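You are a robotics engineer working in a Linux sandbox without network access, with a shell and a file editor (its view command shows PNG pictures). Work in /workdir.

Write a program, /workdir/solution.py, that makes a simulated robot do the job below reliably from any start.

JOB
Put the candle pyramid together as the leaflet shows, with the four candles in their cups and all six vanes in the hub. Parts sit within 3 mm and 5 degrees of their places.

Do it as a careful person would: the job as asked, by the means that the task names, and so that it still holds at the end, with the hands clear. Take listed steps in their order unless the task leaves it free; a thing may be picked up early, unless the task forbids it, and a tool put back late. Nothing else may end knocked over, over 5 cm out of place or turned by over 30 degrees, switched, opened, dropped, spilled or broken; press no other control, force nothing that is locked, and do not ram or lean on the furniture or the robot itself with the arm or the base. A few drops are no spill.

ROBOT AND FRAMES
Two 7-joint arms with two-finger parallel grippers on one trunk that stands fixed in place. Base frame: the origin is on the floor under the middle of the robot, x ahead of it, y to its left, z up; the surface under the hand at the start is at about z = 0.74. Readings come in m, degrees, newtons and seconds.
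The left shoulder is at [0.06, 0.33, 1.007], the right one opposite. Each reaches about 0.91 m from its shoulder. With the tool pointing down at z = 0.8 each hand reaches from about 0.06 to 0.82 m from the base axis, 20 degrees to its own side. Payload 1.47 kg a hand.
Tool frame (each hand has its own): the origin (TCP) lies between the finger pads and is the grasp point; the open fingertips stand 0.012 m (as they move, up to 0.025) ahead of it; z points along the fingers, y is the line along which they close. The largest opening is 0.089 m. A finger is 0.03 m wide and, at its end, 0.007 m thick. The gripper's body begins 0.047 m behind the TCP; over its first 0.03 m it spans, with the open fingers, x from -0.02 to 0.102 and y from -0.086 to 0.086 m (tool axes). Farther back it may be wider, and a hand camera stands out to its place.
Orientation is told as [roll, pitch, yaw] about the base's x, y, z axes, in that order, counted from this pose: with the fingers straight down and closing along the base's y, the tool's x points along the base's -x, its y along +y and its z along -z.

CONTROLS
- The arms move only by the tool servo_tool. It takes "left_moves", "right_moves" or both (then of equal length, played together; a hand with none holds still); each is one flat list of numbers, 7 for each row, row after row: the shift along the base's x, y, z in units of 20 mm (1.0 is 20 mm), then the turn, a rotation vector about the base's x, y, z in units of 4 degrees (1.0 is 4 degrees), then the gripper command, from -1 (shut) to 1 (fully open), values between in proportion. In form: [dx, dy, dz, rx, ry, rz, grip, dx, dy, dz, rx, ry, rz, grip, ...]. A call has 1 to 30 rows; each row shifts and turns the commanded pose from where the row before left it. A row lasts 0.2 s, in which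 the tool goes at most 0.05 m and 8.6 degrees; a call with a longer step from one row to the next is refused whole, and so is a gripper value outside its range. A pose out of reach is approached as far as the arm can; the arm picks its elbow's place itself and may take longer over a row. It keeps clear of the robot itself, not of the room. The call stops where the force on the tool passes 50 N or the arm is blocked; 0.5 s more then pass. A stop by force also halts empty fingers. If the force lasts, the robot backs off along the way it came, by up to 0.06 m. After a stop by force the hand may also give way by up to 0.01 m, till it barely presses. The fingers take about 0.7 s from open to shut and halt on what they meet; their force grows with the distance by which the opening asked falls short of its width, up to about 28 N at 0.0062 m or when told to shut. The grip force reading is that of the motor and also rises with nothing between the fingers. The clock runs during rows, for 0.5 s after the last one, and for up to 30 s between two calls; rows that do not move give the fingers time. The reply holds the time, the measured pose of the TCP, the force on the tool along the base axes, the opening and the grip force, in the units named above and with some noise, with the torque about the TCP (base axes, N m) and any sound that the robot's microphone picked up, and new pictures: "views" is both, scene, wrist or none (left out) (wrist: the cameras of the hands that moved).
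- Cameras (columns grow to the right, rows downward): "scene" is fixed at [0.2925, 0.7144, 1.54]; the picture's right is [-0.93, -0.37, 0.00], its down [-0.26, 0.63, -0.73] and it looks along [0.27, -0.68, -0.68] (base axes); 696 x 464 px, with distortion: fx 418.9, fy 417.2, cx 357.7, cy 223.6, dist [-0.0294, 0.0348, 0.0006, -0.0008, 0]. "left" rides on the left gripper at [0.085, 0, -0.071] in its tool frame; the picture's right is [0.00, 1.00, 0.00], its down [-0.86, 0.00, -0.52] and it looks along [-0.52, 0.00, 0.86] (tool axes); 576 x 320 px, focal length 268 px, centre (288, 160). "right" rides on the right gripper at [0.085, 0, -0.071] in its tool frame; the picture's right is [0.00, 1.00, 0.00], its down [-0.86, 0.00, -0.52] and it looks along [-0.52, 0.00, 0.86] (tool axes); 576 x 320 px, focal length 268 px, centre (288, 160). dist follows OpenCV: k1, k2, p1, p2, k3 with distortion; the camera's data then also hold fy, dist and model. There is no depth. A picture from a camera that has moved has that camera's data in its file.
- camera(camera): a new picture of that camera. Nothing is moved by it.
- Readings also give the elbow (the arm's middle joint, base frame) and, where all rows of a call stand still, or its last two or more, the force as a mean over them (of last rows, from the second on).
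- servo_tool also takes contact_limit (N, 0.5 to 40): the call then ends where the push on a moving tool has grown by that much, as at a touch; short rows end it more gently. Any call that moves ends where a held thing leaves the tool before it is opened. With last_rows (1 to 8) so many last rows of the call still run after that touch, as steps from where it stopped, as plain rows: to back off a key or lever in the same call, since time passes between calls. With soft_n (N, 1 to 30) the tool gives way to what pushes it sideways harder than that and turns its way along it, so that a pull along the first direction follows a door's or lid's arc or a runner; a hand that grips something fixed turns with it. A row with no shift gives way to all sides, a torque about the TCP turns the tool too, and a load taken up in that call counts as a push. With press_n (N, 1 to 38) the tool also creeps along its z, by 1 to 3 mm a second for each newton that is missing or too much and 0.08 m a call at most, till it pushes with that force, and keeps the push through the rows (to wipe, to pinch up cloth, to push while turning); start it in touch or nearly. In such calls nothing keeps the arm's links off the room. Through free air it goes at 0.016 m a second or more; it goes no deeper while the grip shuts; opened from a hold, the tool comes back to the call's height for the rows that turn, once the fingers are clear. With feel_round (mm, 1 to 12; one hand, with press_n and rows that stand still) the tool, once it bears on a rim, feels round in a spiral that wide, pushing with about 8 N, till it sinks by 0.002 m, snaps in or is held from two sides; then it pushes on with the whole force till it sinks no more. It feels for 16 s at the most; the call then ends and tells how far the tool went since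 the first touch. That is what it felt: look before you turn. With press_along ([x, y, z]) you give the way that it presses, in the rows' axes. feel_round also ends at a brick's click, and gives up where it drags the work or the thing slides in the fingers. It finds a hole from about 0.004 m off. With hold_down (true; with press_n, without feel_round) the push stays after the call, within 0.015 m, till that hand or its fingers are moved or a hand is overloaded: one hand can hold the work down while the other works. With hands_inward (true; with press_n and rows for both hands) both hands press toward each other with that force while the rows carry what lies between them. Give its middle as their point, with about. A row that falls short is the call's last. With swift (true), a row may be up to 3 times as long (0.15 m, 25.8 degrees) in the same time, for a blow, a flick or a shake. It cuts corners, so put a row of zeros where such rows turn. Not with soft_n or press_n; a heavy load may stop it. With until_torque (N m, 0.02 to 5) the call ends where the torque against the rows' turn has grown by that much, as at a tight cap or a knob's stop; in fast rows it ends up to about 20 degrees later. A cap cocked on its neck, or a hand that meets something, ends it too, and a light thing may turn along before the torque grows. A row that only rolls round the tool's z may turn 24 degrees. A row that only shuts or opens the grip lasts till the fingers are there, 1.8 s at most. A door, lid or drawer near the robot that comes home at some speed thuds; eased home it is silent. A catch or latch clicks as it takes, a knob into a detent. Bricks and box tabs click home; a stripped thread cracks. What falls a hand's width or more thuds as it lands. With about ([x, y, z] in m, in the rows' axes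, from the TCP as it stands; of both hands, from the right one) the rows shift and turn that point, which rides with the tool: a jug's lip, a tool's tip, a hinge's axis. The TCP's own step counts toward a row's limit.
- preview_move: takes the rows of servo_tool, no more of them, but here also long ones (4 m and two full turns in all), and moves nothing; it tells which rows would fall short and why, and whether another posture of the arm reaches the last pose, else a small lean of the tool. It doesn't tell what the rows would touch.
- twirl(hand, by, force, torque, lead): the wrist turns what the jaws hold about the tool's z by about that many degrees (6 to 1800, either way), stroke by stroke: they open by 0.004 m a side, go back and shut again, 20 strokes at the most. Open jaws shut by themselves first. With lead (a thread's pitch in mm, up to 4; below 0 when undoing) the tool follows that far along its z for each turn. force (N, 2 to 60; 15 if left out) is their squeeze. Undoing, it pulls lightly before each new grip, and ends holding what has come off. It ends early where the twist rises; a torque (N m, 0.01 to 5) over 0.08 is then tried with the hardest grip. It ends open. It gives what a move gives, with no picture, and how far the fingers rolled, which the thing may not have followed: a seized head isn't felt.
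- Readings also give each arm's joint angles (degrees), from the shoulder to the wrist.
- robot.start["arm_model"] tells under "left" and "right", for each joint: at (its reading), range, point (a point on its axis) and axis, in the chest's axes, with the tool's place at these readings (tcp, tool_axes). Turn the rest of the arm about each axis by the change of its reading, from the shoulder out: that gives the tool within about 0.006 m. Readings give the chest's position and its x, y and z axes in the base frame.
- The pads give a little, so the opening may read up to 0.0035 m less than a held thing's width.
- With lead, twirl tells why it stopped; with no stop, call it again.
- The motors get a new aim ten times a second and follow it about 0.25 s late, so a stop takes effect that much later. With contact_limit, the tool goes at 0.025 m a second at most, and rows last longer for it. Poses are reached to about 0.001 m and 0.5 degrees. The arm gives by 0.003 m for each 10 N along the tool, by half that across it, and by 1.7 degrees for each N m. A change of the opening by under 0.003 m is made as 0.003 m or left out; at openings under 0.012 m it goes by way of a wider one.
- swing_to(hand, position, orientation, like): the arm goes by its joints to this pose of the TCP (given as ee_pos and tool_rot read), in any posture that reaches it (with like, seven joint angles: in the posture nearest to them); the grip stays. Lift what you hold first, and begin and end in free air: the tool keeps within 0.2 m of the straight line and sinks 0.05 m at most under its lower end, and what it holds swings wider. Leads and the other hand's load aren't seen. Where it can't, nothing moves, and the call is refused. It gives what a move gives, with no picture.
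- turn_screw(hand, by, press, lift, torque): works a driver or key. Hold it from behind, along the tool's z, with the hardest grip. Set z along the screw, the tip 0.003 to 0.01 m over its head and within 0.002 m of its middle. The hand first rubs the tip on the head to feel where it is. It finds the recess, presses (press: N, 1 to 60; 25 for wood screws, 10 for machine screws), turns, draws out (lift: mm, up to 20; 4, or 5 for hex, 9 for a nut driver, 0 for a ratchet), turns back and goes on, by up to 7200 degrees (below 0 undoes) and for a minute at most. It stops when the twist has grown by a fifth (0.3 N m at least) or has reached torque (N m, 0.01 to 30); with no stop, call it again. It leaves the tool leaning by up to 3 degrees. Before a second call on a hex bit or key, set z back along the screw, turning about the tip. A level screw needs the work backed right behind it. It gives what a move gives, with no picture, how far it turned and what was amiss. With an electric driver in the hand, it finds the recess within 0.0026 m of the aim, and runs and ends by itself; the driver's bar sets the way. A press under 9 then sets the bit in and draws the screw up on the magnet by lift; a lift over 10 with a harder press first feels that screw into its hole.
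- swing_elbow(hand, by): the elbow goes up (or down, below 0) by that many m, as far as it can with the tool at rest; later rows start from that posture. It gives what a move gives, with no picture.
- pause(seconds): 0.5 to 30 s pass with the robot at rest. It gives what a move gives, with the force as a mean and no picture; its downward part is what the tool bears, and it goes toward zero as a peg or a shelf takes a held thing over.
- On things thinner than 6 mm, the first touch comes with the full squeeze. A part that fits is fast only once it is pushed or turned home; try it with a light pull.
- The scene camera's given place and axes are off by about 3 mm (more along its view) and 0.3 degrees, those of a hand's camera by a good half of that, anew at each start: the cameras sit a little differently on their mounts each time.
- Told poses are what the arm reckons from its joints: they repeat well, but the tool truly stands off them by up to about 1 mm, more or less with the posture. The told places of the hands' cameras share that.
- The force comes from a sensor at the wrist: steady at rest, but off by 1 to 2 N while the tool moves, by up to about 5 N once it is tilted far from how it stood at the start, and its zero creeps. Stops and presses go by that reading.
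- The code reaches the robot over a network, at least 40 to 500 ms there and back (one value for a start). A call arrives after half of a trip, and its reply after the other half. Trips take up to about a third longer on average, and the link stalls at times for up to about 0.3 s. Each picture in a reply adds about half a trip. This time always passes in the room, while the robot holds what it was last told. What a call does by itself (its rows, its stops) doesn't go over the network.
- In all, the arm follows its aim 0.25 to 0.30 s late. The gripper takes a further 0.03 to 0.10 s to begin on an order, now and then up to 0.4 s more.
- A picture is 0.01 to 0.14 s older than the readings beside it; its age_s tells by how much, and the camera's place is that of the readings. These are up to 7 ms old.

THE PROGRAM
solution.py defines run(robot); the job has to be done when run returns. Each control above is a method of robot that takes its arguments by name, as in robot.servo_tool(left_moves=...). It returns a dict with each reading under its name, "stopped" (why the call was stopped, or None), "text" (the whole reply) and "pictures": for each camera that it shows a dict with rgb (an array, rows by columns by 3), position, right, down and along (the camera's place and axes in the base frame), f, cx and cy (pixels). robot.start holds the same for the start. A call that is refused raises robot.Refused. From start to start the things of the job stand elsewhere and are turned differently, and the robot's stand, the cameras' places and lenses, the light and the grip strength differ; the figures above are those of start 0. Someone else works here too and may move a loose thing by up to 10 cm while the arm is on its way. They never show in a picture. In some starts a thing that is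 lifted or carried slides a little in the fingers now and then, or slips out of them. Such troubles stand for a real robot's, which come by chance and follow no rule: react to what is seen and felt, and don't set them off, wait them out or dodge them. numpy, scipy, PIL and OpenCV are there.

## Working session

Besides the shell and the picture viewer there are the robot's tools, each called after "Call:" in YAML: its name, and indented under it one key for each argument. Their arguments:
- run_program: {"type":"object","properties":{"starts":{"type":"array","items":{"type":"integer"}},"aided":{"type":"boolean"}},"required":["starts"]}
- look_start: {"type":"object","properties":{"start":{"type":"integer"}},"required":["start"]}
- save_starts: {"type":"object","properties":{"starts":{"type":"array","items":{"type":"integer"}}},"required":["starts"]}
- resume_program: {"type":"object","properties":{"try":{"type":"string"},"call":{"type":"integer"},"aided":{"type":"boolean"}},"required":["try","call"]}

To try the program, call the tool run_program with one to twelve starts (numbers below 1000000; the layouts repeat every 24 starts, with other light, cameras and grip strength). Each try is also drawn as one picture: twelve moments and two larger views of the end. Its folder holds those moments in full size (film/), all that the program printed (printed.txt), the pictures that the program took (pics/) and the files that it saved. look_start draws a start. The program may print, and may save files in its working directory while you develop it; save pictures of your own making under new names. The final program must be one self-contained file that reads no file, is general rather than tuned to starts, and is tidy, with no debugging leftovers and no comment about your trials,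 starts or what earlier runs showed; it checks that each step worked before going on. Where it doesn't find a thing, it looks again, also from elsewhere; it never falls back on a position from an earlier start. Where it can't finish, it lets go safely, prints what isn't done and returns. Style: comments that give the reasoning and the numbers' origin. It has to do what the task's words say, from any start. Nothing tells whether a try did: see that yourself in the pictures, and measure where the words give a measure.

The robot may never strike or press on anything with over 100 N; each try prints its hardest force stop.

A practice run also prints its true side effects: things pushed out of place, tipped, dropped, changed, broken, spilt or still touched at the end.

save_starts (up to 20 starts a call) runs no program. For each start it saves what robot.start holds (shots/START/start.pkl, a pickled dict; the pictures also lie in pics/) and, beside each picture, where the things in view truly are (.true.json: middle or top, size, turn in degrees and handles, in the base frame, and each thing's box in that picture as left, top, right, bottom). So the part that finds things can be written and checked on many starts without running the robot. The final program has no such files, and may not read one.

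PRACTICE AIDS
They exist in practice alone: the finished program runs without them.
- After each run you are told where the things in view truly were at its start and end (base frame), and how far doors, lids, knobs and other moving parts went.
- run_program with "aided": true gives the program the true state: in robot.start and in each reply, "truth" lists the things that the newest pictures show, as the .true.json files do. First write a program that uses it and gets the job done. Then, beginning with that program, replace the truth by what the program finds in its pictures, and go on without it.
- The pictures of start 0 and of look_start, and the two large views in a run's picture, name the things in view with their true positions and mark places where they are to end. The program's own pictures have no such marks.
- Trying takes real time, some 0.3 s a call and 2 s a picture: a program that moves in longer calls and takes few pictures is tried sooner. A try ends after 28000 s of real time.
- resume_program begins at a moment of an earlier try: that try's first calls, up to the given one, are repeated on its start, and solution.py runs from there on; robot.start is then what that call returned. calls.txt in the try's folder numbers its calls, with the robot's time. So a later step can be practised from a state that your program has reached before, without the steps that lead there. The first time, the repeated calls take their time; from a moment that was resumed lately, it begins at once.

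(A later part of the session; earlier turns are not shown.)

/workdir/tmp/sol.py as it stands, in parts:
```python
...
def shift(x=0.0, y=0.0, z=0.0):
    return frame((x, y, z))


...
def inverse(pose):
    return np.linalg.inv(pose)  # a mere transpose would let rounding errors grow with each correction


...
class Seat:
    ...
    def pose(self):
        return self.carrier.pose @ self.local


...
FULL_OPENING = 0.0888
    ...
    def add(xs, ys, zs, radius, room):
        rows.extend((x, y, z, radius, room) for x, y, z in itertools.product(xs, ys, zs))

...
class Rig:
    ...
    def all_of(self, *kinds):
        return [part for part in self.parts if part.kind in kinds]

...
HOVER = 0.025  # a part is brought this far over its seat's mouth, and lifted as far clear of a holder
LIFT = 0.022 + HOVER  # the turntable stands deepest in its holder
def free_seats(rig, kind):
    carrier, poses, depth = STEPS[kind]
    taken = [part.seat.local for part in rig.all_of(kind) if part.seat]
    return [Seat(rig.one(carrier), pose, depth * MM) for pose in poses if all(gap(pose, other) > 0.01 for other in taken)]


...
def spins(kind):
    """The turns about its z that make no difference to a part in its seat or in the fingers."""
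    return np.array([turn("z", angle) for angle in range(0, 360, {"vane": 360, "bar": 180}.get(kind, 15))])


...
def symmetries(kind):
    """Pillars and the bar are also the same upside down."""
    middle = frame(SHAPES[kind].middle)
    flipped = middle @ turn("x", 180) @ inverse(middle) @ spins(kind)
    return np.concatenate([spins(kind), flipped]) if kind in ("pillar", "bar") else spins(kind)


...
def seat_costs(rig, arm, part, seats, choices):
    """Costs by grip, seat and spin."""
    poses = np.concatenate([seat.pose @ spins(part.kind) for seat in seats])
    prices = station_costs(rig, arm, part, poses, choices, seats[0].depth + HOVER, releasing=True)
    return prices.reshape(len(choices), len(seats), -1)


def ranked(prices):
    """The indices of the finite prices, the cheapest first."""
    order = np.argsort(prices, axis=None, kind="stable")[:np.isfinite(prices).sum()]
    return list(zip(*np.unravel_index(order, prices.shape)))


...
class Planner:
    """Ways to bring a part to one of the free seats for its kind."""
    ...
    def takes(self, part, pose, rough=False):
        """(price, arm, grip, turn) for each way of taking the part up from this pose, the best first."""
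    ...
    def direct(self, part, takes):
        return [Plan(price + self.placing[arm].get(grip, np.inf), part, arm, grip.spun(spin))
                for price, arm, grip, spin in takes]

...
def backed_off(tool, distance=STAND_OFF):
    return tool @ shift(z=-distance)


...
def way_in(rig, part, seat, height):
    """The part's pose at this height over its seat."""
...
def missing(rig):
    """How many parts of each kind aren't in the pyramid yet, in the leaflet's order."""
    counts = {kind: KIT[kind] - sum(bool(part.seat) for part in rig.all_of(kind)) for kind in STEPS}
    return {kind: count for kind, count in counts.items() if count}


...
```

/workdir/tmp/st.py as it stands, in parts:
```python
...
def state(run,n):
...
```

```bash
cd /workdir && cat src/c_vision.py src/d_search.py
```

```text
# ---------------------------------------------------------------------------
# Pictures, and fitting a shape's edges to them.
# ---------------------------------------------------------------------------

COLOURS = ["unseen", "other", "mat", "fir", "red", "white", "dark", "light"]  # brass counts as light wood


class View:
    """A hand camera's picture, with where the camera, its own fingers and the other hand stood."""

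    def __init__(self, picture, mount, tool, opening, other_hand=()):
        axes = np.column_stack([picture["right"], picture["down"], picture["along"]])
        self.told = frame(picture["position"], Rotation.from_matrix(axes).as_matrix())
        self.pose = self.told @ mount
        self.tool, self.opening = tool, opening
        self.hands = [(finger_shadow(round(opening, 3)), tool), *other_hand]
        self.focal = picture["f"]
        self.centre = np.array([picture["cx"], picture["cy"]]) - 0.5  # as an array index
        self.rgb = np.asarray(picture["rgb"], np.float32)
        self.size = np.array(self.rgb.shape[1::-1])

    @property
    def eye(self):
        return self.pose[:3, 3]

    def project(self, points):
        local = (points - self.eye) @ self.pose[:3, :3]
        return self.centre + self.focal * local[..., :2] / np.maximum(local[..., 2:], 1e-3)

    def covers(self, pixels, border=2):
        return np.all((pixels >= border) & (pixels <= self.size - 1 - border), axis=-1)

    def onto(self, pixels, height):
        """Where the sight lines of these pixels meet the level plane at this height."""
        flat = (np.asarray(pixels, float) - self.centre) / self.focal
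        sight = np.concatenate([flat, np.ones_like(flat[..., :1])], axis=-1) @ self.pose[:3, :3].T
        return self.eye + sight * (height - self.eye[2]) / np.minimum(sight[..., 2:], -1e-3)

    def sees(self, points, blockers, fingers=True):
        """Which points lie in the picture with no (shape, pose) and no hand in front of them."""
        seen = self.covers(self.project(points))
        for shape, pose in self.hands[0 if fingers else 1:] + list(blockers):
            back = inverse(pose)
            seen[seen] = ~shape.hides(carry(back, points[seen]), carry(back, self.eye))
        return seen

    def edges_of(self, shape, pose, blockers, fingers=True):
        """The shape's visible edge points and directions, in its own frame."""
        eye = carry(inverse(pose), self.eye)
        points, tangents = shape.contour(eye)
        ends = points + (points - eye) * bool(shape.plain)  # on an outline, the sight line goes on past the body
        seen = ~shape.hides(ends, eye)
        seen[seen] = self.sees(carry(pose, points[seen]), blockers, fingers)
        return points[seen], tangents[seen]

    def silhouette(self, shape, pose, border):
        """The pixels that a shape covers, and a border round them."""
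        mask = np.zeros(self.rgb.shape[:2], np.uint8)
        for solid in shape.solids:
            corners = carry(pose, solid.corners)
            corners = corners[(corners - self.eye) @ self.pose[:3, 2] > 0.01]
            if len(corners) > 2:
                cv2.fillConvexPoly(mask, cv2.convexHull(self.project(corners).round().astype(np.int32)), 1)
        return cv2.dilate(mask, cv2.getStructuringElement(cv2.MORPH_ELLIPSE, (2 * border + 1,) * 2)) > 0

    def colours(self):
        """Each pixel's index in COLOURS. Taken as log ratios to the mat's green, the colours
        hardly change with light and camera; the limits lie midway between the measured ones."""
        logs = np.log(cv2.GaussianBlur(self.rgb, (0, 0), 0.7) + 6)
        tones = np.stack([logs[..., 0] - logs[..., 1], logs[..., 2] - logs[..., 1], logs[..., 1]])
        greenish = (tones[0] < -0.12) & (tones[0] > -0.5) & (tones[1] < 0.12) & (tones[2] > 3.8)
        mat = np.median(tones[:, greenish], axis=1) if greenish.mean() > 0.02 else np.array([-0.21, -0.16, 4.76])
        red, blue, bright = tones - mat[:, None, None]
        tests = {"fir": red < -0.2, "mat": (red < 0.12) & (bright > -1), "red": (red > 0.75) & (blue > -0.5),
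                 "dark": (red > 0.3) & (blue - 0.25 * bright > -0.13), "other": bright < -1,
                 "white": (red < 0.31) & (blue > -0.03), "light": red > 0.15}
        return np.select(list(tests.values()), [COLOURS.index(name) for name in tests], 1).astype(np.uint8)

    def labels(self):
        """The colours, with what the hands cover marked as unseen."""
        return self.colours * ~np.any([self.silhouette(shape, pose, 4) for shape, pose in self.hands], axis=0)

    def steps_across(self, pixels, normals, reach, colour=None):
        """Colour steps along each normal: their offsets in pixels and how likely each is an edge.
        With a colour, only the steps near the border of that colour count."""
        def sampled(image, aside=0):
            at = ((pixels + aside * normals[:, ::-1] * (1, -1))[:, None] + offsets[:, None] * normals[:, None]).astype(np.float32)
            return cv2.remap(image, at[..., 0], at[..., 1], cv2.INTER_CUBIC, borderMode=cv2.BORDER_REPLICATE)

        offsets = np.arange(-reach - 2, reach + 2.1, 0.5)
        profile = sum(sampled(self.rgb, aside) for aside in (-1, 0, 1)) / 3  # averaging along the edge calms the grain
        slope = np.linalg.norm(ndimage.gaussian_filter1d(profile, 1.2, axis=1, order=1, mode="nearest"), axis=2) * 2
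        if colour:
            inside = sampled(np.float32(self.colours == COLOURS.index(colour)))
            border = np.abs(ndimage.gaussian_filter1d(inside, 2.5, axis=1, order=1, mode="nearest")) * 2
            # That border also counts as a step of 30 grey levels, for where both sides are dark.
            slope = np.hypot(slope * np.minimum(10 * border, 1), 30 * border)
        before, here, after = slope[:, :-2], slope[:, 1:-1], slope[:, 2:]
        peak = (here > before) & (here >= after)
        places = offsets[1:-1] + 0.25 * (before - after) / np.minimum(before - 2 * here + after, -1e-9) * peak
        # Grain stays under about 6 grey levels a pixel. Sharpening puts weaker
        # echoes up to 2.5 pixels beside a true edge.
        strongest = ndimage.maximum_filter1d(slope, 11, axis=1)[:, 1:-1]
        return places, peak * here ** 2 / (here ** 2 + 6.0 ** 2) * here / (strongest + 1e-9)


@dataclass
class Sighting:
    """A shape in a picture; `place` gives its pose for a vector of unknowns."""
    view: View
    shape: Shape
    place: Callable
    blockers: Sequence = ()
    fingers: bool = True  # whether the camera's own fingers can hide it


@dataclass
class Fit:
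    unknowns: np.ndarray
    shown: np.ndarray  # for each visible model edge point, how clearly its picture shows it (0 to 1)
    owners: np.ndarray  # and the sighting that it belongs to
    doubt: np.ndarray  # covariance of the unknowns
    pose: np.ndarray = None

    @property
    def support(self):
        return self.shown.sum() / max(len(self.shown), 1)


def fit_edges(sightings, sigma, reach=5, start=None):
    """Find the unknowns, each about 0 +- sigma, that lay the shapes' edges on the pictures' edges.

    `reach` is how many pixels away an edge is looked for. Each model point is
    drawn to the nearby colour steps, within a width that shrinks.
    """
    size = len(sigma)
    fit = Fit(np.zeros(size) if start is None else start, np.zeros(0), np.zeros(0, int), np.diag(sigma ** 2))
    for first, last in [(reach / 2, 2.0)] * (reach > 8) + [(min(reach, 8) / 2, 1.0), (1.2, 0.6), (0.7, 0.45)]:
        rows, places, weights, owners = [], [], [], []
        for index, item in enumerate(sightings):
            view, pose = item.view, item.place(fit.unknowns)
            points, tangents = view.edges_of(item.shape, pose, item.blockers, item.fingers)
            if len(points):
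                pixels = view.project(carry(pose, points))
                normals = unit(view.project(carry(pose, points + tangents * 1e-4)) - pixels)[:, ::-1] * (1, -1)
                moved = [view.project(carry(item.place(fit.unknowns + step), points)) for step in np.diag(sigma) * 1e-3]
                rows.append(np.einsum("knd,nd->nk", np.array(moved) - pixels, normals) * 1e3)
                offsets, strengths = view.steps_across(pixels, normals, np.ceil(2 * first), item.shape.plain)
                places.append(offsets)
                weights.append(strengths)
                owners += [index] * len(points)
        if not rows:
            break
        rows, places, weights, step = np.vstack(rows), np.vstack(places), np.vstack(weights), np.zeros(size)
        for width in np.geomspace(max(first, last), last, 10):
            pull = weights * np.exp(-0.5 * ((places - (rows @ step)[:, None]) / width) ** 2)
            total = pull.sum(axis=1)
            target = (pull * places).sum(axis=1) / (total + 1e-9)
            # Neighbouring points share their errors, so each counts as a one-pixel measure.
            weighted = rows.T * total / (total + 0.15) / max(width, 1.0) ** 2
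            doubt = np.linalg.inv(weighted @ rows + np.eye(size))
            step = doubt @ (weighted @ target - fit.unknowns / sigma)
        close = np.abs(places - (rows @ step)[:, None]) < 0.8
        fit = Fit(fit.unknowns + step * sigma, (weights * close).max(axis=1), np.array(owners),
                  doubt * np.outer(sigma, sigma))
    return fit


def fit_pose(shape, prior, views, sigma, about=None, blockers=(), reach=5, start=None):
    """Fit one shape, which is within `sigma` of `prior` as a motion of the frame `about`."""
    about = prior if about is None else about
    within = inverse(about) @ prior

    def place(step):
        return about @ nudge(step) @ within

    fit = fit_edges([Sighting(view, shape, place, blockers) for view in views], sigma, reach, start)
    fit.pose = place(fit.unknowns)
    return fit


def fit_mount(views, base=None):
    """Where one hand's camera truly sits: from its own fingers and, for the
    turn, from the base lying level on the table. Corrects the views."""
    def seen_as(view, pose, unknowns):
        return view.pose @ inverse(view.pose @ nudge(unknowns[:6])) @ pose

    outline = finger_outline(views[0].opening)
    sightings = [Sighting(view, outline, lambda u, view=view: seen_as(view, view.tool @ nudge(u[6:12]), u), fingers=False)
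                 for view in views]
    # The mount is off by up to 5 mm and half a degree; the fingers repeat to 0.3 mm.
    sigma = np.r_[spread(2.5, 0.3), spread(0.3, 0.1)]
    if base:
        sightings += [Sighting(view, base.shape, lambda u, view=view: seen_as(view, base.pose @ nudge(u[12:]), u))
                      for view in views]
        sigma = np.r_[sigma, spread((3, 3, 0.1), (0.02, 0.02, 2))]
    fit = fit_edges(sightings, sigma, reach=8 if base else 18)
    for view in views:
        view.pose = view.pose @ nudge(fit.unknowns[:6])
    return inverse(views[0].told) @ views[0].pose, fit


# ---------------------------------------------------------------------------
# Finding things. Every picture votes on which colour each small cell of space
# has; a part's colours are slid through those votes, and its edges then fitted.
# ---------------------------------------------------------------------------

def lying(roll, pitch, height):
    return shift(z=height * MM) @ turn("y", pitch) @ turn("x", roll)


# How a loose thing lies firmly on the mat (on a face of its convex hull that has its
# centre of mass above it), and how it may also stand, in a holder or just balanced.
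FLAT = lying(0, 0, 0)
DROOP = lying(0, 3.4, 0.5)  # a vane's blade pulls it over as far as its slot lets it
RACKED = shift(z=HOLDER_TOP * MM) @ DROOP
FIRM = {"turntable": [lying(0, 27.5, 0.6), lying(0, 105.3, 58.5)],
        "tree": [FLAT, lying(0, 102, 25.5)],
        "pillar": [lying(0, 90, 9)],
        "candle": [FLAT, lying(0, 90, 7)],
        "bar": [FLAT, lying(90, 0, 11.8)],
        "vane": [lying(-80, -6, 6.7), lying(90, -8, 7.1), lying(-32, 13, 14.7), lying(152, 4, 19.3)]}
STANDING = {"turntable": [lying(0, 0, 6), FLAT], "pillar": [FLAT], "candle": [lying(0, 0, 6)],
            "vane": [lying(0, 3.4, 16)]}
RESTS = {kind: STANDING.get(kind, []) + FIRM.get(kind, [FLAT]) for kind in SHAPES}
# Pillars and vanes have the colour of their holders, so their seats are checked one by one.
SEATS = {"pillar block": ("pillar", [shift(x * MM, 0, 6 * MM) for x in (-25, 25)]),
         "rack": ("vane", [shift(-6 * MM, y * MM) @ RACKED for y in range(-130, 131, 52)])}
ROUND = ("turntable", "tree", "pillar", "candle")  # these look the same when turned about their axis


def fill(views, part, blockers=()):
    """How much of a part has its colour in the pictures; two thirds if none of it can be seen."""
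    points, colours, weights = pattern(part.kind, 0)
    points = carry(part.pose, points[weights > 0])
    wanted = np.array([COLOURS.index(colour) for colour in colours[weights > 0]])
    right = seen = 0
    for view in views:
        visible = view.sees(points, blockers)
        found = view.labels[tuple(view.project(points[visible]).round().astype(int).T[::-1])]
        right, seen = right + np.sum(found == wanted[visible]), seen + np.count_nonzero(found)
    return (right + 2) / (seen + 3)


class Votes:
    """What the pictures say about the cells over a stretch of the table."""

    def __init__(self, views, low, high, pitch):
        self.views, self.pitch, self.origin = views, pitch, np.array([*low, TABLE])
        ranges = [np.arange(a, b, pitch, dtype=np.float32) for a, b in zip(self.origin, (*high, TABLE + 0.155))]
        self.cells = np.stack(np.meshgrid(*ranges, indexing="ij"), axis=-1)
        self.pixels = [view.project(self.cells.reshape(len(self.cells), -1, 3)).round().clip(-1, 999).astype(np.int16)
                       for view in views]
        self.labels = [view.labels for view in views]
        self.claimed = [np.zeros(labels.shape, bool) for labels in self.labels]
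        self.seen = self.gather([labels > 0 for labels in self.labels])

    def gather(self, images):
        total = sum(cv2.remap(image.astype(np.float32), pixels, None, cv2.INTER_NEAREST)
                    for image, pixels in zip(images, self.pixels))
        return total.reshape(self.cells.shape[:3])

    def share(self, colour):
        """1 where all pictures agree on the colour. Another colour may be something in front,
        but bare mat behind a cell shows that it is empty. The right colour says little where
        a known thing already accounts for it."""
        worth = np.array([{colour: 1.0, "unseen": 0.0}.get(name, -1.5 if name == "mat" else -0.5) for name in COLOURS])
        votes = self.gather([np.where(claimed, np.minimum(worth[labels], 0.35), worth[labels])
                             for labels, claimed in zip(self.labels, self.claimed)])
        return np.clip(votes / np.maximum(self.seen, 1.5), 0, 1)

    def claim(self, part):
        own = [COLOURS.index(solid.colour) for solid in part.shape.solids if solid.colour]
        for view, labels, claimed in zip(self.views, self.labels, self.claimed):
            border = int(view.focal * 0.003 / np.linalg.norm(part.middle - view.eye)) + 1
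            covered = view.silhouette(part.shape, part.pose, border)
            claimed |= covered & (np.isin(labels, own) if own else labels != COLOURS.index("light"))

    def nearest_views(self, point):
        views = sorted(self.views, key=lambda view: np.linalg.norm(view.eye - point))
        return [view for view in views if view.sees(point[None], [])[0]][:4]

    def largest(self, mask):
        """The x and y of the cells in the largest patch of a map."""
        patches, _ = ndimage.label(mask)
        return self.cells[:, :, 0, :2][patches == np.argmax(np.bincount(patches.ravel(), minlength=2)[1:]) + 1]

    def mat_corners(self):
        on_mat = self.largest(self.share("mat")[:, :, 0] > 0.6)
        return on_mat.min(axis=0), on_mat.max(axis=0)

    def leaflet(self):
        """It is the largest white patch on the mat, once its printed pictures are closed over."""
        white = ndimage.binary_closing(self.share("white")[:, :, 0] > 0.38, iterations=3)
        patch = self.largest(ndimage.binary_opening(white, np.ones((9, 9))))
        if len(patch) * self.pitch ** 2 < 0.04:
            return None
        middle, _, angle = cv2.minAreaRect(patch / MM)
        facing = turn("z", (angle + 45) % 90 - 45)
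        return Part("leaflet", shift(*np.array(middle) * MM, TABLE) @ facing @ shift(x=-LEAFLET_DEPTH / 2 * MM))

    def seated(self, holder, known):
        """The parts that stand in a holder's seats."""
        kind, seats = SEATS[holder.kind]
        away = holder.pose @ turn("z", 0 if holder.pose[0, 0] > 0 else 180)  # the blades point away from the robot
        found = []
        for pose in (away @ seat for seat in seats):
            if any(part.kind == kind and gap(part.pose, pose) < 0.01 for part in known):
                continue
            fit = fit_pose(SHAPES[kind], pose, self.nearest_views(pose[:3, 3]), spread((1.5, 1.5, 0.5), 1.5), reach=3,
                           blockers=[(part.shape, part.pose) for part in known])
            dbg("      seat", kind, "%.2f %.2f" % (fit.support, fill(self.views, Part(kind, fit.pose))), fmt(inverse(pose) @ fit.pose))  #D
            if fit.support > 0.4 and fill(self.views, Part(kind, fit.pose)) > 0.9:
                found.append(Part(kind, fit.pose))
        return found

    def claim_beyond(self, low, high):
        """The tables next to the mat have their own colours and clutter."""
        for view, claimed in zip(self.views, self.claimed):
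            ground = view.onto(np.indices(claimed.shape)[::-1].transpose(1, 2, 0), TABLE)[..., :2]
            claimed |= np.any((ground < low + 0.005) | (ground > high - 0.005), axis=-1)


@functools.lru_cache(maxsize=None)
def pattern(kind, rest_index):
    """Points that have a colour (weight above 0) or, just beside the thing, don't have it."""
    shape, rest, random = SHAPES[kind], RESTS[kind][rest_index], np.random.default_rng(0)
    points, colours, body = [], [], []
    for solid in shape.solids:
        inside = random.uniform(solid.low, solid.high, (30000, 3))
        inside = inside[solid.distance(inside) < 0]
        inside = inside[carry(rest, inside)[:, 2] < 0.15]
        if solid.colour:
            chosen = list(inside[:24 if points else 72])  # the first solid is the main one
            points, colours = points + chosen, colours + [solid.colour] * len(chosen)
            body.append(carry(rest, inside[:4000]))
    body = np.vstack(body)
    angles = random.uniform(0, 2 * np.pi, (8, len(body)))
    beside = (body + 0.008 * np.stack([np.cos(angles), np.sin(angles), 0 * angles], axis=-1)).reshape(-1, 3)
    beside = beside[KDTree(body[:, :2]).query(beside[:, :2])[0] > 0.006]
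    beside = carry(inverse(rest), random.permutation(beside)[:96])
    weights = np.r_[np.full(len(points), 1 / len(points)), np.full(len(beside), -1 / len(beside))]
    return np.vstack([points, beside]), np.array(colours + colours[:1] * len(beside)), weights


def freedom(kind):
    """How far a loose thing may be from a guess, as a motion about its middle in the base's
    axes. Vanes may lean on other things and the turntable tips; the rest lie level."""
    return {"vane": spread(3, 6), "turntable": spread((4, 4, 2), 3)}.get(kind, spread((4, 4, 0.2), (0.05, 0.05, 4)))


class Search:
    """The hunt for one kind of thing in a set of votes."""

    def __init__(self, votes, kind):
        self.votes, self.kind, self.shape = votes, kind, SHAPES[kind]
        self.shares = {colour: votes.share(colour) for colour in {solid.colour for solid in self.shape.solids} - {None}}

    def scores(self, index, poses):
        """The match in colour, up to 1, of each pose."""
        points, colours, weights = pattern(self.kind, index)
        cells = (np.array([carry(pose, points) for pose in poses]) - self.votes.origin) / self.votes.pitch
        cells[..., 2] = np.maximum(cells[..., 2], 0)
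        return sum(ndimage.map_coordinates(self.shares[colour], cells[:, colours == colour].transpose(2, 0, 1), order=1)
                   @ weights[colours == colour] for colour in set(colours))

    def slide(self):
        """Guesses (score, way of lying, pose), the best first: a few places for each heading."""
        found, pitch, size = [], self.votes.pitch, self.votes.seen.shape
        for index, rest in enumerate(RESTS[self.kind]):
            points, colours, weights = pattern(self.kind, index)
            anchor = carry(rest, points[:72].mean(axis=0))
            layer = self.shares[colours[0]][:, :, round(anchor[2] / pitch)]
            spots = np.argwhere(ndimage.maximum_filter(layer, 3) > 0.55)
            spots = spots[::1 + len(spots) // 4000]
            flat = np.ravel_multi_index((*spots.T, 0), size)
            upright_round = self.kind in (*ROUND, "hub") and tilt(rest) < 1
            for angle in range(0, 60 if upright_round else 360, 6) if len(spots) else []:
                pose = turn("z", angle) @ frame(-anchor * (1, 1, 0)) @ rest
                offsets = np.round(carry(pose, points) / pitch).astype(int) @ (size[1] * size[2], size[2], 1)
                scores = sum(self.shares[colour].take(flat[:, None] + offsets[colours == colour], mode="clip")
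                             @ weights[colours == colour] for colour in set(colours))
                for _ in range(3):
                    spot = spots[scores.argmax()]
                    found.append((scores.max(), index, frame(self.votes.cells[(*spot, 0)]) @ pose))
                    scores[np.linalg.norm(spots - spot, axis=1) * pitch < 0.03] = 0
        return sorted(found, key=lambda guess: -guess[0])

    def climb(self, index, pose):
        """Improve a guess by trying small changes to it."""
        random = np.random.default_rng(0)
        for size in np.geomspace(1, 0.15, 12):
            middle = frame(carry(pose, self.shape.middle))
            steps = random.normal(size=(50, 6)) * freedom(self.kind) * size * (np.arange(50) > 0)[:, None]
            poses = [middle @ nudge(step) @ inverse(middle) @ pose for step in steps]
            pose = poses[self.scores(index, poses).argmax()]
        return pose

    def best(self, known, tries=12):
        """The best match that isn't one of the known things, and how good it is (up to 2)."""
        blockers = [(part.shape, part.pose) for part in known]
        taken = [part.middle for part in known if part.kind == self.kind]
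        results, tried = [(None, 0.0)], []
        for score, index, pose in self.slide():
            if len(tried) == tries or score < 0.15 or score + 1.1 < max(quality for _, quality in results):
                break
            middle = carry(pose, self.shape.middle)
            alike = [other for other in tried if other[0] == index and np.linalg.norm(other[1] - middle) < 0.02]
            if any(np.linalg.norm(other - middle) < 0.012 for other in taken) or len(alike) >= self.headings(index) \
                    or any(angle_between(other[2], pose[:3, 0]) < 10 for other in alike):
                continue
            tried.append((index, middle, pose[:3, 0]))
            pose = self.climb(index, pose)
            fit = fit_pose(self.shape, pose, self.votes.nearest_views(middle), freedom(self.kind), frame(middle),
                           blockers, reach=4)
            if len(fit.shown) > 30 and all(np.linalg.norm(other - carry(fit.pose, self.shape.middle)) > 0.012 for other in taken):
                results.append((Part(self.kind, fit.pose), self.scores(index, [fit.pose])[0] + fit.support))
                dbg("      try", self.kind, index, "%.2f %.2f %.2f" % (score, results[-1][1] - fit.support, fit.support), middle.round(3), round(heading(fit.pose)), round(tilt(fit.pose)))  #D
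        return max(results, key=lambda result: result[1])

    def headings(self, index):
        """How many headings are worth a try at one place: colours don't show the hub's slots."""
        upright = tilt(RESTS[self.kind][index]) < 1
        return 4 if self.kind == "hub" else 1 if upright and self.kind in ROUND else 2


KIT = {"base": 1, "hub": 1, "turntable": 1, "tree": 1, "bar": 1, "candle": 4, "vane": 6, "pillar": 2}
HOLDERS = {"rack": 1, "pillar block": 1, "candle block": 1, "rest": 1}


def take_stock(votes, known):
    """Add what the votes show to the known things. Light wood comes last: first the
    holders with what stands in them, so that only loose pieces are left over."""
    for part in known:
        votes.claim(part)
    # True things score 1.1 to 1.8, chance likenesses under 1, and less in the rare colours.
    # One block is much like another, so the clear matches among them are settled first.
    for kinds, least in ((list(KIT)[:-2], 0.9), (HOLDERS, 1.25), (HOLDERS, 1.05), (list(KIT)[-2:], 1.0)):
        for kind in kinds:
            while sum(part.kind == kind for part in known) < KIT.get(kind, 1):
                part, quality = Search(votes, kind).best(known)
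                dbg("   found", kind, "%.2f" % quality, part and part.middle.round(3))  #D
                if quality < least:
                    break
                for found in [part] + (votes.seated(part, known + [part]) if kind in SEATS else []):
                    votes.claim(found)
                    known.append(found)
```

```bash
cd /workdir && cat dev/hooks.py build.py tmp/ed.py tmp/st.py tmp/t_back.py tmp/t_route.py tmp/lg.sh; nproc; ls runs | tail -30
```

```text
import pickle as _pk, time as _time, os as _os
_LOG=None
def dbg(*a):
    global _LOG
    if _LOG is None: _LOG=open('log.txt','w')
    print(*a,file=_LOG,flush=True)
U6=np.array([1e3,1e3,1e3,57.2958,57.2958,57.2958])
def fmt(pose): return str(((as_step(pose)*U6).round(1)+0.0).tolist())
_NAME={'pyramid base':'base','turntable':'turntable','wooden fir tree':'tree','pillar':'pillar','bridge bar':'bar','candle':'candle','vane hub':'hub','vane':'vane'}
_N=[0,0]
def seen(view,reply):
    tr=reply.get('truth');view.truth=(tr['things'] if isinstance(tr,dict) else tr) or []
    _N[0]+=1;view.number=_N[0]
def fitted(rig,views,parts,fit,shown):
    _N[1]+=1
    dbg('    fit %d views'%_N[1],[v.number for v in views],'offs',[(fit.unknowns[6*k:6*k+3]*1000).round(1).tolist() for k in range(len(parts),len(parts)+len(views)-1)])
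    newest=max(views,key=lambda v:v.number)
    T=newest.truth+[t for v in views for t in v.truth]
    for k,p in enumerate(parts):
        c=[t for t in T if _NAME.get(t['name'])==p.kind and np.linalg.norm(p.middle-t['centre'])<0.03]
        t=min(c,key=lambda t:round(np.linalg.norm(p.middle-t['centre']),2),default=None)
        dbg('       %-9s sup %.2f n%4d fill %.2f'%(p.kind,shown[k].mean() if len(shown[k]) else 0,len(shown[k]),fill(views,p,rig.blockers(p))),'d',((fit.unknowns[6*k:6*k+6]*U6).round(1)+0.0).tolist(),
            'T %s tilt %.1f/%.1f'%(((p.middle-t['centre'])*1000).round(1).tolist(),tilt(p.pose),t['tilt']) if t else '')
    if len(views)<=2 and all(np.linalg.norm(v.eye-parts[0].middle)<0.4 for v in views):
        ims=[]
        for v in views:
            im=v.rgb[...,::-1].astype(np.uint8).copy()
            for p in parts:
                px=v.project(carry(p.pose,v.edges_of(p.shape,p.pose,rig.blockers(p))[0])).round().astype(int)
                im[px[:,1],px[:,0]]=(255,255,0)
            ims.append(im)
        cv2.imwrite('fit%03d.jpg'%_N[1],np.hstack(ims),[cv2.IMWRITE_JPEG_QUALITY,92])
_T=[0.0,0]
def sent(rig,arm,poses,reply):
    old=arm.tool; arm.read(reply); _T[0]=reply['time']
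    dev=(arm.elbow-arm.posture(arm.tool[None]).elbow[0])*1000
    dbg("         rows",arm.name,len(poses),"err",fmt(inverse(poses[-1])@arm.tool),"F",arm.force.round(1),"w %.1f"%(arm.opening*1000),'ELB %s'%dev.round() if np.linalg.norm(dev)>70 else '',(reply["stopped"] or "")[:75],"t %.1f"%reply["time"])
def checkpoint(rig):
    _T[1]+=1
    dbg('CHECKPOINT',_T[1],'seated',sum(bool(p.seat) for p in rig.parts),'t %.1f'%_T[0],'cpu %.0f'%_time.process_time())
    if not any(a.held for a in rig.arms):
        _pk.dump(dict(parts=[(p.kind,p.pose,p.seat and (rig.parts.index(p.seat.carrier),p.seat.local,p.seat.depth)) for p in rig.parts],mat=rig.mat,mounts=[a.mount for a in rig.arms],grips=[a.grip_command for a in rig.arms],tools=[a.tool for a in rig.arms],t=_T[0]),open('state%d.pkl'%_T[1],'wb'))
import sys,glob,re,pickle
final='--final' in sys.argv
args=[a for a in sys.argv[1:] if not a.startswith('--')]
s=''.join(open(f).read() for f in sorted(glob.glob('/workdir/src/*.py')))
if final: s=''.join(l for l in s.splitlines(True) if not l.rstrip().endswith('#D'))
else: s+='\n\n'+open('/workdir/dev/hooks.py').read()
if '--resume' in sys.argv:   # build.py --resume runs/NNN_startS CHECKPOINT [dev files]
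    run,n,*args=args
    raw=open(f'{run}/state{n}.pkl','rb').read();t=pickle.loads(raw)['t']
    calls=[l.split() for l in open(f'{run}/calls.txt') if l[0].isdigit()]
    print('call',[c for c in calls if abs(float(c[1])-t)<0.25][:4])
    s+=f'''
def restore(robot):
    S=_pk.loads({raw!r})
    robot.start.setdefault('arm_model',{pickle.load(open('/workdir/shots/'+str(int(run.split('start')[1].strip('/'))%24)+'/start.pkl','rb'))['arm_model']!r})
    rig=Rig(robot);rig.mat=S['mat'];rig.parts=[Part(k,p) for k,p,_ in S['parts']];rig.room_made=True
    for part,(_,_,seat) in zip(rig.parts,S['parts']):
        if seat: part.seat=Seat(rig.parts[seat[0]],*seat[1:])
    for a,m,g in zip(rig.arms,S['mounts'],S['grips']): a.mount,a.grip_command=m,g
    return rig
def run(robot):
    rig=restore(robot);assemble(rig,True)
    wind_up(rig)
'''
for f in args: s+='\n\n'+open(f).read()
open('/workdir/solution.py','w').write(s)
open('/workdir/tmp/sol.py','w').write(s)
def sub(name, old, new, count=1):
    import glob
    path=glob.glob(f'/workdir/src/{name}*')[0] if len(name)==1 else '/workdir/'+name
    s=open(path).read()
    assert old in s, (path, old[:70])
    open(path,'w').write(s.replace(old,new,count))
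import sys,pickle,json,glob
sys.path.insert(0,'/workdir/tmp')
from sol import *
class Fake: pass
def state(run,n):
    s=int(run.split('start')[1])%24
    r=Fake();r.start=pickle.load(open(f'/workdir/shots/{s}/start.pkl','rb'))
    S=pickle.load(open(f'/workdir/runs/{run}/state{n}.pkl','rb'))
    rig=Rig(r);rig.mat=S['mat'];rig.parts=[Part(k,p) for k,p,_ in S['parts']]
    for part,(_,_,seat) in zip(rig.parts,S['parts']):
        if seat: part.seat=Seat(rig.parts[seat[0]],*seat[1:])
    for i,a in enumerate(rig.arms):
        a.mount=S['mounts'][i];a.opening=(S['grips'][i]+1)/2*FULL_OPENING;a.tool=S['tools'][i] if 'tools' in S else a.rest
    return rig
def tool_of(js):
    d=json.load(open(js));cam=frame(d['position'],Rotation.from_matrix(np.column_stack([d['right'],d['down'],d['along']])).as_matrix())
    C=CAMERA.copy();C[:3,:3]=Rotation.from_matrix(C[:3,:3]).as_matrix()
    return cam@inverse(C)
import sys
sys.path.insert(0,'/workdir/tmp')
import sol
from st import *
sol.dbg=print
rig=state('022_start38',15)
arm=rig.arms[0]
ends=np.array([arm.tool,arm.rest]);po=arm.posture(ends)
print(arm.tool.round(2),po.strain,po.roll,po.wrist.round(2),rig.room(arm,ends,arm.opening))
inward=unit((arm.shoulder-arm.tool[:3,3])*(1,1,0))
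for back in (0,.03,.06):
  for rise in (0,.05,.11,.18):
    t=np.array([frame(UP*rise+inward*pull)@arm.tool@shift(z=-back) for pull in (0,.02,.05,.09,.2)]);print(back,rise,arm.posture(t).strain.round(2),(rig.room(arm,t,arm.opening)*1000).round())
import time;t=time.time()
print([len(w) for w in rig.routes(arm,arm.tool,arm.rest,arm.opening)],time.time()-t)
import sys
sys.path.insert(0,'/workdir/tmp')
import sol
from st import *
sol.dbg=print
rig=state('020_start17',22)
arm=rig.arms[1];o=rig.arms[0];o.tool=o.rest
loose=[p for p in rig.all_of('vane') if not p.seat]
pl=Planner(rig,loose[0],free_seats(rig,'vane')).plans(loose)
for p in pl[:6]: print(p.arm.name,round(p.price,2),p.part.middle.round(3),fmt(p.grip.tool),bool(p.second))
p=pl[0];part=p.part
arm.held,arm.grip,arm.hold=part,p.grip,inverse(p.grip.tool);arm.opening=0.012
arm.tool=shift(z=LIFT)@part.pose@p.grip.tool;part.pose=arm.tool@arm.hold
seats=free_seats(rig,'vane');pr=seat_costs(rig,arm,part,seats,[arm.grip_now])[0];print(pr.T)
seat=seats[int(pr.argmin())]
goal=way_in(rig,part,seat,seat.depth+HOVER)@inverse(arm.hold)
ends=np.array([arm.tool,goal]);po=arm.posture(ends)
print(fmt(arm.tool),fmt(goal),po.strain,po.roll,rig.room(arm,ends,0.012,load=(part,arm.hold)))
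for e in (0,1,-1):
    w=glide(arm.tool,goal,e);a=arm.posture(w);print(e,a.strain[::4].round(1),a.roll[::4].round(),(rig.room(arm,w,0.012,load=(part,arm.hold))[::4]*1000).round())
for d in ((0,0,.025),(0,0,.05),(0,0,.11),(-.05,.03,.05),(-.1,.05,.05)):
    t=(frame(d)@goal)[None];print(d,arm.posture(t).strain,rig.room(arm,t,0.012,load=(part,arm.hold)))
print([len(w) for w in rig.routes(arm,arm.tool,goal,0.012,load=(part,arm.hold))])
#!/bin/bash
# brief log: troubles and anything unusual
for d in "$@"; do echo "== $d: $(grep -c SEATED $d/log.txt) checks, $(grep CHECKPOINT $d/log.txt | tail -1)"
python3 - "$d" <<'PY'
import sys,re
L=open(sys.argv[1]+'/log.txt').read().splitlines();out=[];take='';n=0
for i,l in enumerate(L):
    if l.startswith('take'):
        take=l;n=0;w=l.split()
        if float(w[4])>6 or 'stop' in l: out.append('%d %s %s %s %s'%(i+1,w[1],w[2],w[4],' '.join(w[13:])))
    elif 'TROUBLE' in l or 'GONE' in l: out.append('%d %s'%(i+1,l.strip()[:120]))
    elif 'no route' in l: out.append('%d noroute'%(i+1))
    elif 'lowered' in l:
        n+=1
        if n>1: out.append('%d again %s'%(i+1,take.split()[1]))
    elif 'SEATED' in l and not l.endswith('None') and float(l.split()[-1])<0.6: out.append('%d %s'%(i+1,l.strip()))
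    elif 'guess' in l and 'hub' not in l: out.append('%d %s'%(i+1,l.strip()[:60]))
    elif 'stopped' in l and 'force on the tool changed' not in l and 'rows' in l: out.append('%d %s'%(i+1,l[l.index('stopped'):][:70]))
print(' | '.join(out))
PY
done
2
011_start23
012_start11
013_start11
014_start11
015_start11
016_start11
017_start11
017_start23
018_start23
019_start1
019_start20
019_start23
020_start12
020_start13
020_start17
020_start2
020_start6
020_start9
021_start0
021_start10
021_start13
021_start17
021_start18
021_start8
022_start27
022_start28
022_start29
022_start31
022_start38
022_start39
```

```bash
cd /workdir && cp -r src tmp/src_022 && python3 tmp/t_back.py; grep -n "no route\|TROUBLE" runs/022_start38/log.txt | head -30
```

```text
[[ 0.35 -0.91 -0.21  0.71]
 [-0.78 -0.41  0.47 -0.13]
 [-0.51  0.   -0.86  0.88]
 [ 0.    0.    0.    1.  ]] [0.93302018 0.        ] [68.50733494  1.34019175] [[ 0.68 -0.25  1.11]
 [ 0.25 -0.48  1.34]] [0.01550068 0.03      ]
0 0 [0.93 0.71 0.37 0.   0.  ] [ 16.   4.  -9. -11.  30.]
0 0.05 [1.04 0.82 0.49 0.04 0.  ] [ 30.  12. -10. -10.  30.]
0 0.11 [1.23 1.01 0.69 0.26 0.  ] [30. 30. 30. 30. 30.]
0 0.18 [1.52 1.3  0.99 0.58 0.  ] [30. 30. 30. 30. 30.]
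0.03 0 [1.04 0.82 0.48 0.04 0.  ] [28. 14.  0. -5. 30.]
0.03 0.05 [1.17 0.95 0.62 0.19 0.  ] [30. 25. 13. 11. 30.]
0.03 0.11 [1.38 1.16 0.85 0.43 0.  ] [30. 30. 30. 30. 30.]
0.03 0.18 [1.7  1.49 1.18 0.78 0.  ] [30. 30. 30. 30. 30.]
0.06 0 [1.16 0.94 0.61 0.18 0.  ] [30. 23.  7.  2. 30.]
0.06 0.05 [1.32 1.09 0.78 0.35 0.  ] [30. 30. 30. 30. 30.]
0.06 0.11 [1.55 1.34 1.02 0.61 0.  ] [30. 30. 30. 30. 30.]
0.06 0.18 [1.9  1.69 1.38 0.99 0.  ] [30. 30. 30. 30. 30.]
[] 0.5545909404754639
489:      no route right [ 0.691 -0.1    0.87 ]
490:TROUBLE found no way to a seat for the candle
547:      no route right [ 0.692 -0.1    0.87 ]
548:TROUBLE found no way to a seat for the candle
622:      no route right [ 0.31  -0.53   1.097]
625:      no route right [ 0.31  -0.53   1.097]
626:TROUBLE no free way back for the right arm
628:      no route right [ 0.31  -0.53   1.097]
629:      no route right [ 0.31  -0.53   1.097]
630:TROUBLE no free way back for the right arm
632:      no route right [ 0.31  -0.53   1.097]
633:      no route right [ 0.31  -0.53   1.097]
634:TROUBLE no free way back for the right arm
636:      no route right [ 0.31  -0.53   1.097]
637:      no route right [ 0.31  -0.53   1.097]
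638:TROUBLE no free way back for the right arm
640:      no route right [ 0.31  -0.53   1.097]
641:      no route right [ 0.31  -0.53   1.097]
642:TROUBLE no free way back for the right arm
644:      no route right [ 0.31  -0.53   1.097]
645:      no route right [ 0.31  -0.53   1.097]
646:TROUBLE no free way back for the right arm
648:      no route right [ 0.31  -0.53   1.097]
649:      no route right [ 0.31  -0.53   1.097]
650:TROUBLE no free way back for the right arm
652:      no route right [ 0.31  -0.53   1.097]
653:      no route right [ 0.31  -0.53   1.097]
654:TROUBLE no free way back for the right arm
656:      no route right [ 0.31  -0.53   1.097]
657:      no route right [ 0.31  -0.53   1.097]
```

```bash
cd /workdir && cat > tmp/mk_routes.py <<'EOF'
import sys,time
sys.path.insert(0,'/workdir/tmp')
import sol
from st import *
sol.dbg=lambda *a:None
half=int(sys.argv[1])
runs=sorted(r.split('/')[-1] for r in glob.glob('/workdir/runs/02[012]_*'))[half::2]
rng=np.random.default_rng(half)
P=[]
for run in runs:
    ns=sorted(int(f.split('state')[1][:-4]) for f in glob.glob(f'/workdir/runs/{run}/state*.pkl'))
    done=set()
    for n in ns[1:]:
        rig=state(run,n)
        if not missing(rig) or not rig.all_of('base'): continue
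        key=sum(missing(rig).values())
        if key in done: continue
        done.add(key)
        if rng.random()>0.4: continue
        kind=next(iter(missing(rig)))
        loose=[p for p in rig.all_of(kind) if not p.seat]
        if not loose: continue
        for a in rig.arms: a.tool=a.rest;a.opening=FULL_OPENING
        seats=free_seats(rig,kind)
        pl=Planner(rig,loose[0],seats)
        plans=sorted([p for p in pl.direct(loose[0],pl.takes(loose[0],loose[0].pose)) if p.price<np.inf],key=lambda p:p.price)
        for p in plans[:1]+([plans[rng.integers(len(plans))]] if plans else []):
            arm=p.arm;ai=rig.arms.index(arm);part=p.part;old=part.pose
            tool=part.pose@p.grip.tool
            P.append((run,n,ai,'take '+kind,arm.rest,backed_off(tool),p.grip.opening,None,None))
            hold=inverse(p.grip.tool)
            hold=max(hold@symmetries(kind)[::len(spins(kind))],key=lambda h:np.linalg.norm(h[:3,3]))
            g=replace(p.grip,tool=inverse(hold))
            pr=seat_costs(rig,arm,part,seats,[g])[0];R=ranked(pr)
            if not R: continue
            s,t=R[0]
            seat=replace(seats[s],local=seats[s].local@spins(kind)[t])
            P.append((run,n,ai,'carry '+kind,shift(z=LIFT)@tool,way_in(rig,part,seat,seat.depth+HOVER)@g.tool,g.width,(rig.parts.index(part),hold),None))
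            P.append((run,n,ai,'back '+kind,backed_off(seat.pose@g.tool),arm.rest,g.release,None,(rig.parts.index(part),seat.pose)))
    print(run,len(P),flush=True)
pickle.dump(P,open(f'/workdir/tmp/routes{half}.pkl','wb'))
EOF
export OMP_NUM_THREADS=1 OPENBLAS_NUM_THREADS=1
(time python3 tmp/mk_routes.py 0 & python3 tmp/mk_routes.py 1; wait) 2>&1 | tail -30
```

```text
020_start13 18
020_start12 24
020_start17 48
020_start2 54
020_start6 78
020_start9 78
021_start10 108
021_start17 126
021_start0 126
021_start13 126
021_start18 144
021_start8 180
022_start27 180
022_start29 204
022_start28 222
022_start38 228

real	0m28.244s
user	0m27.690s
sys	0m0.283s
022_start31 252
022_start39 288
```

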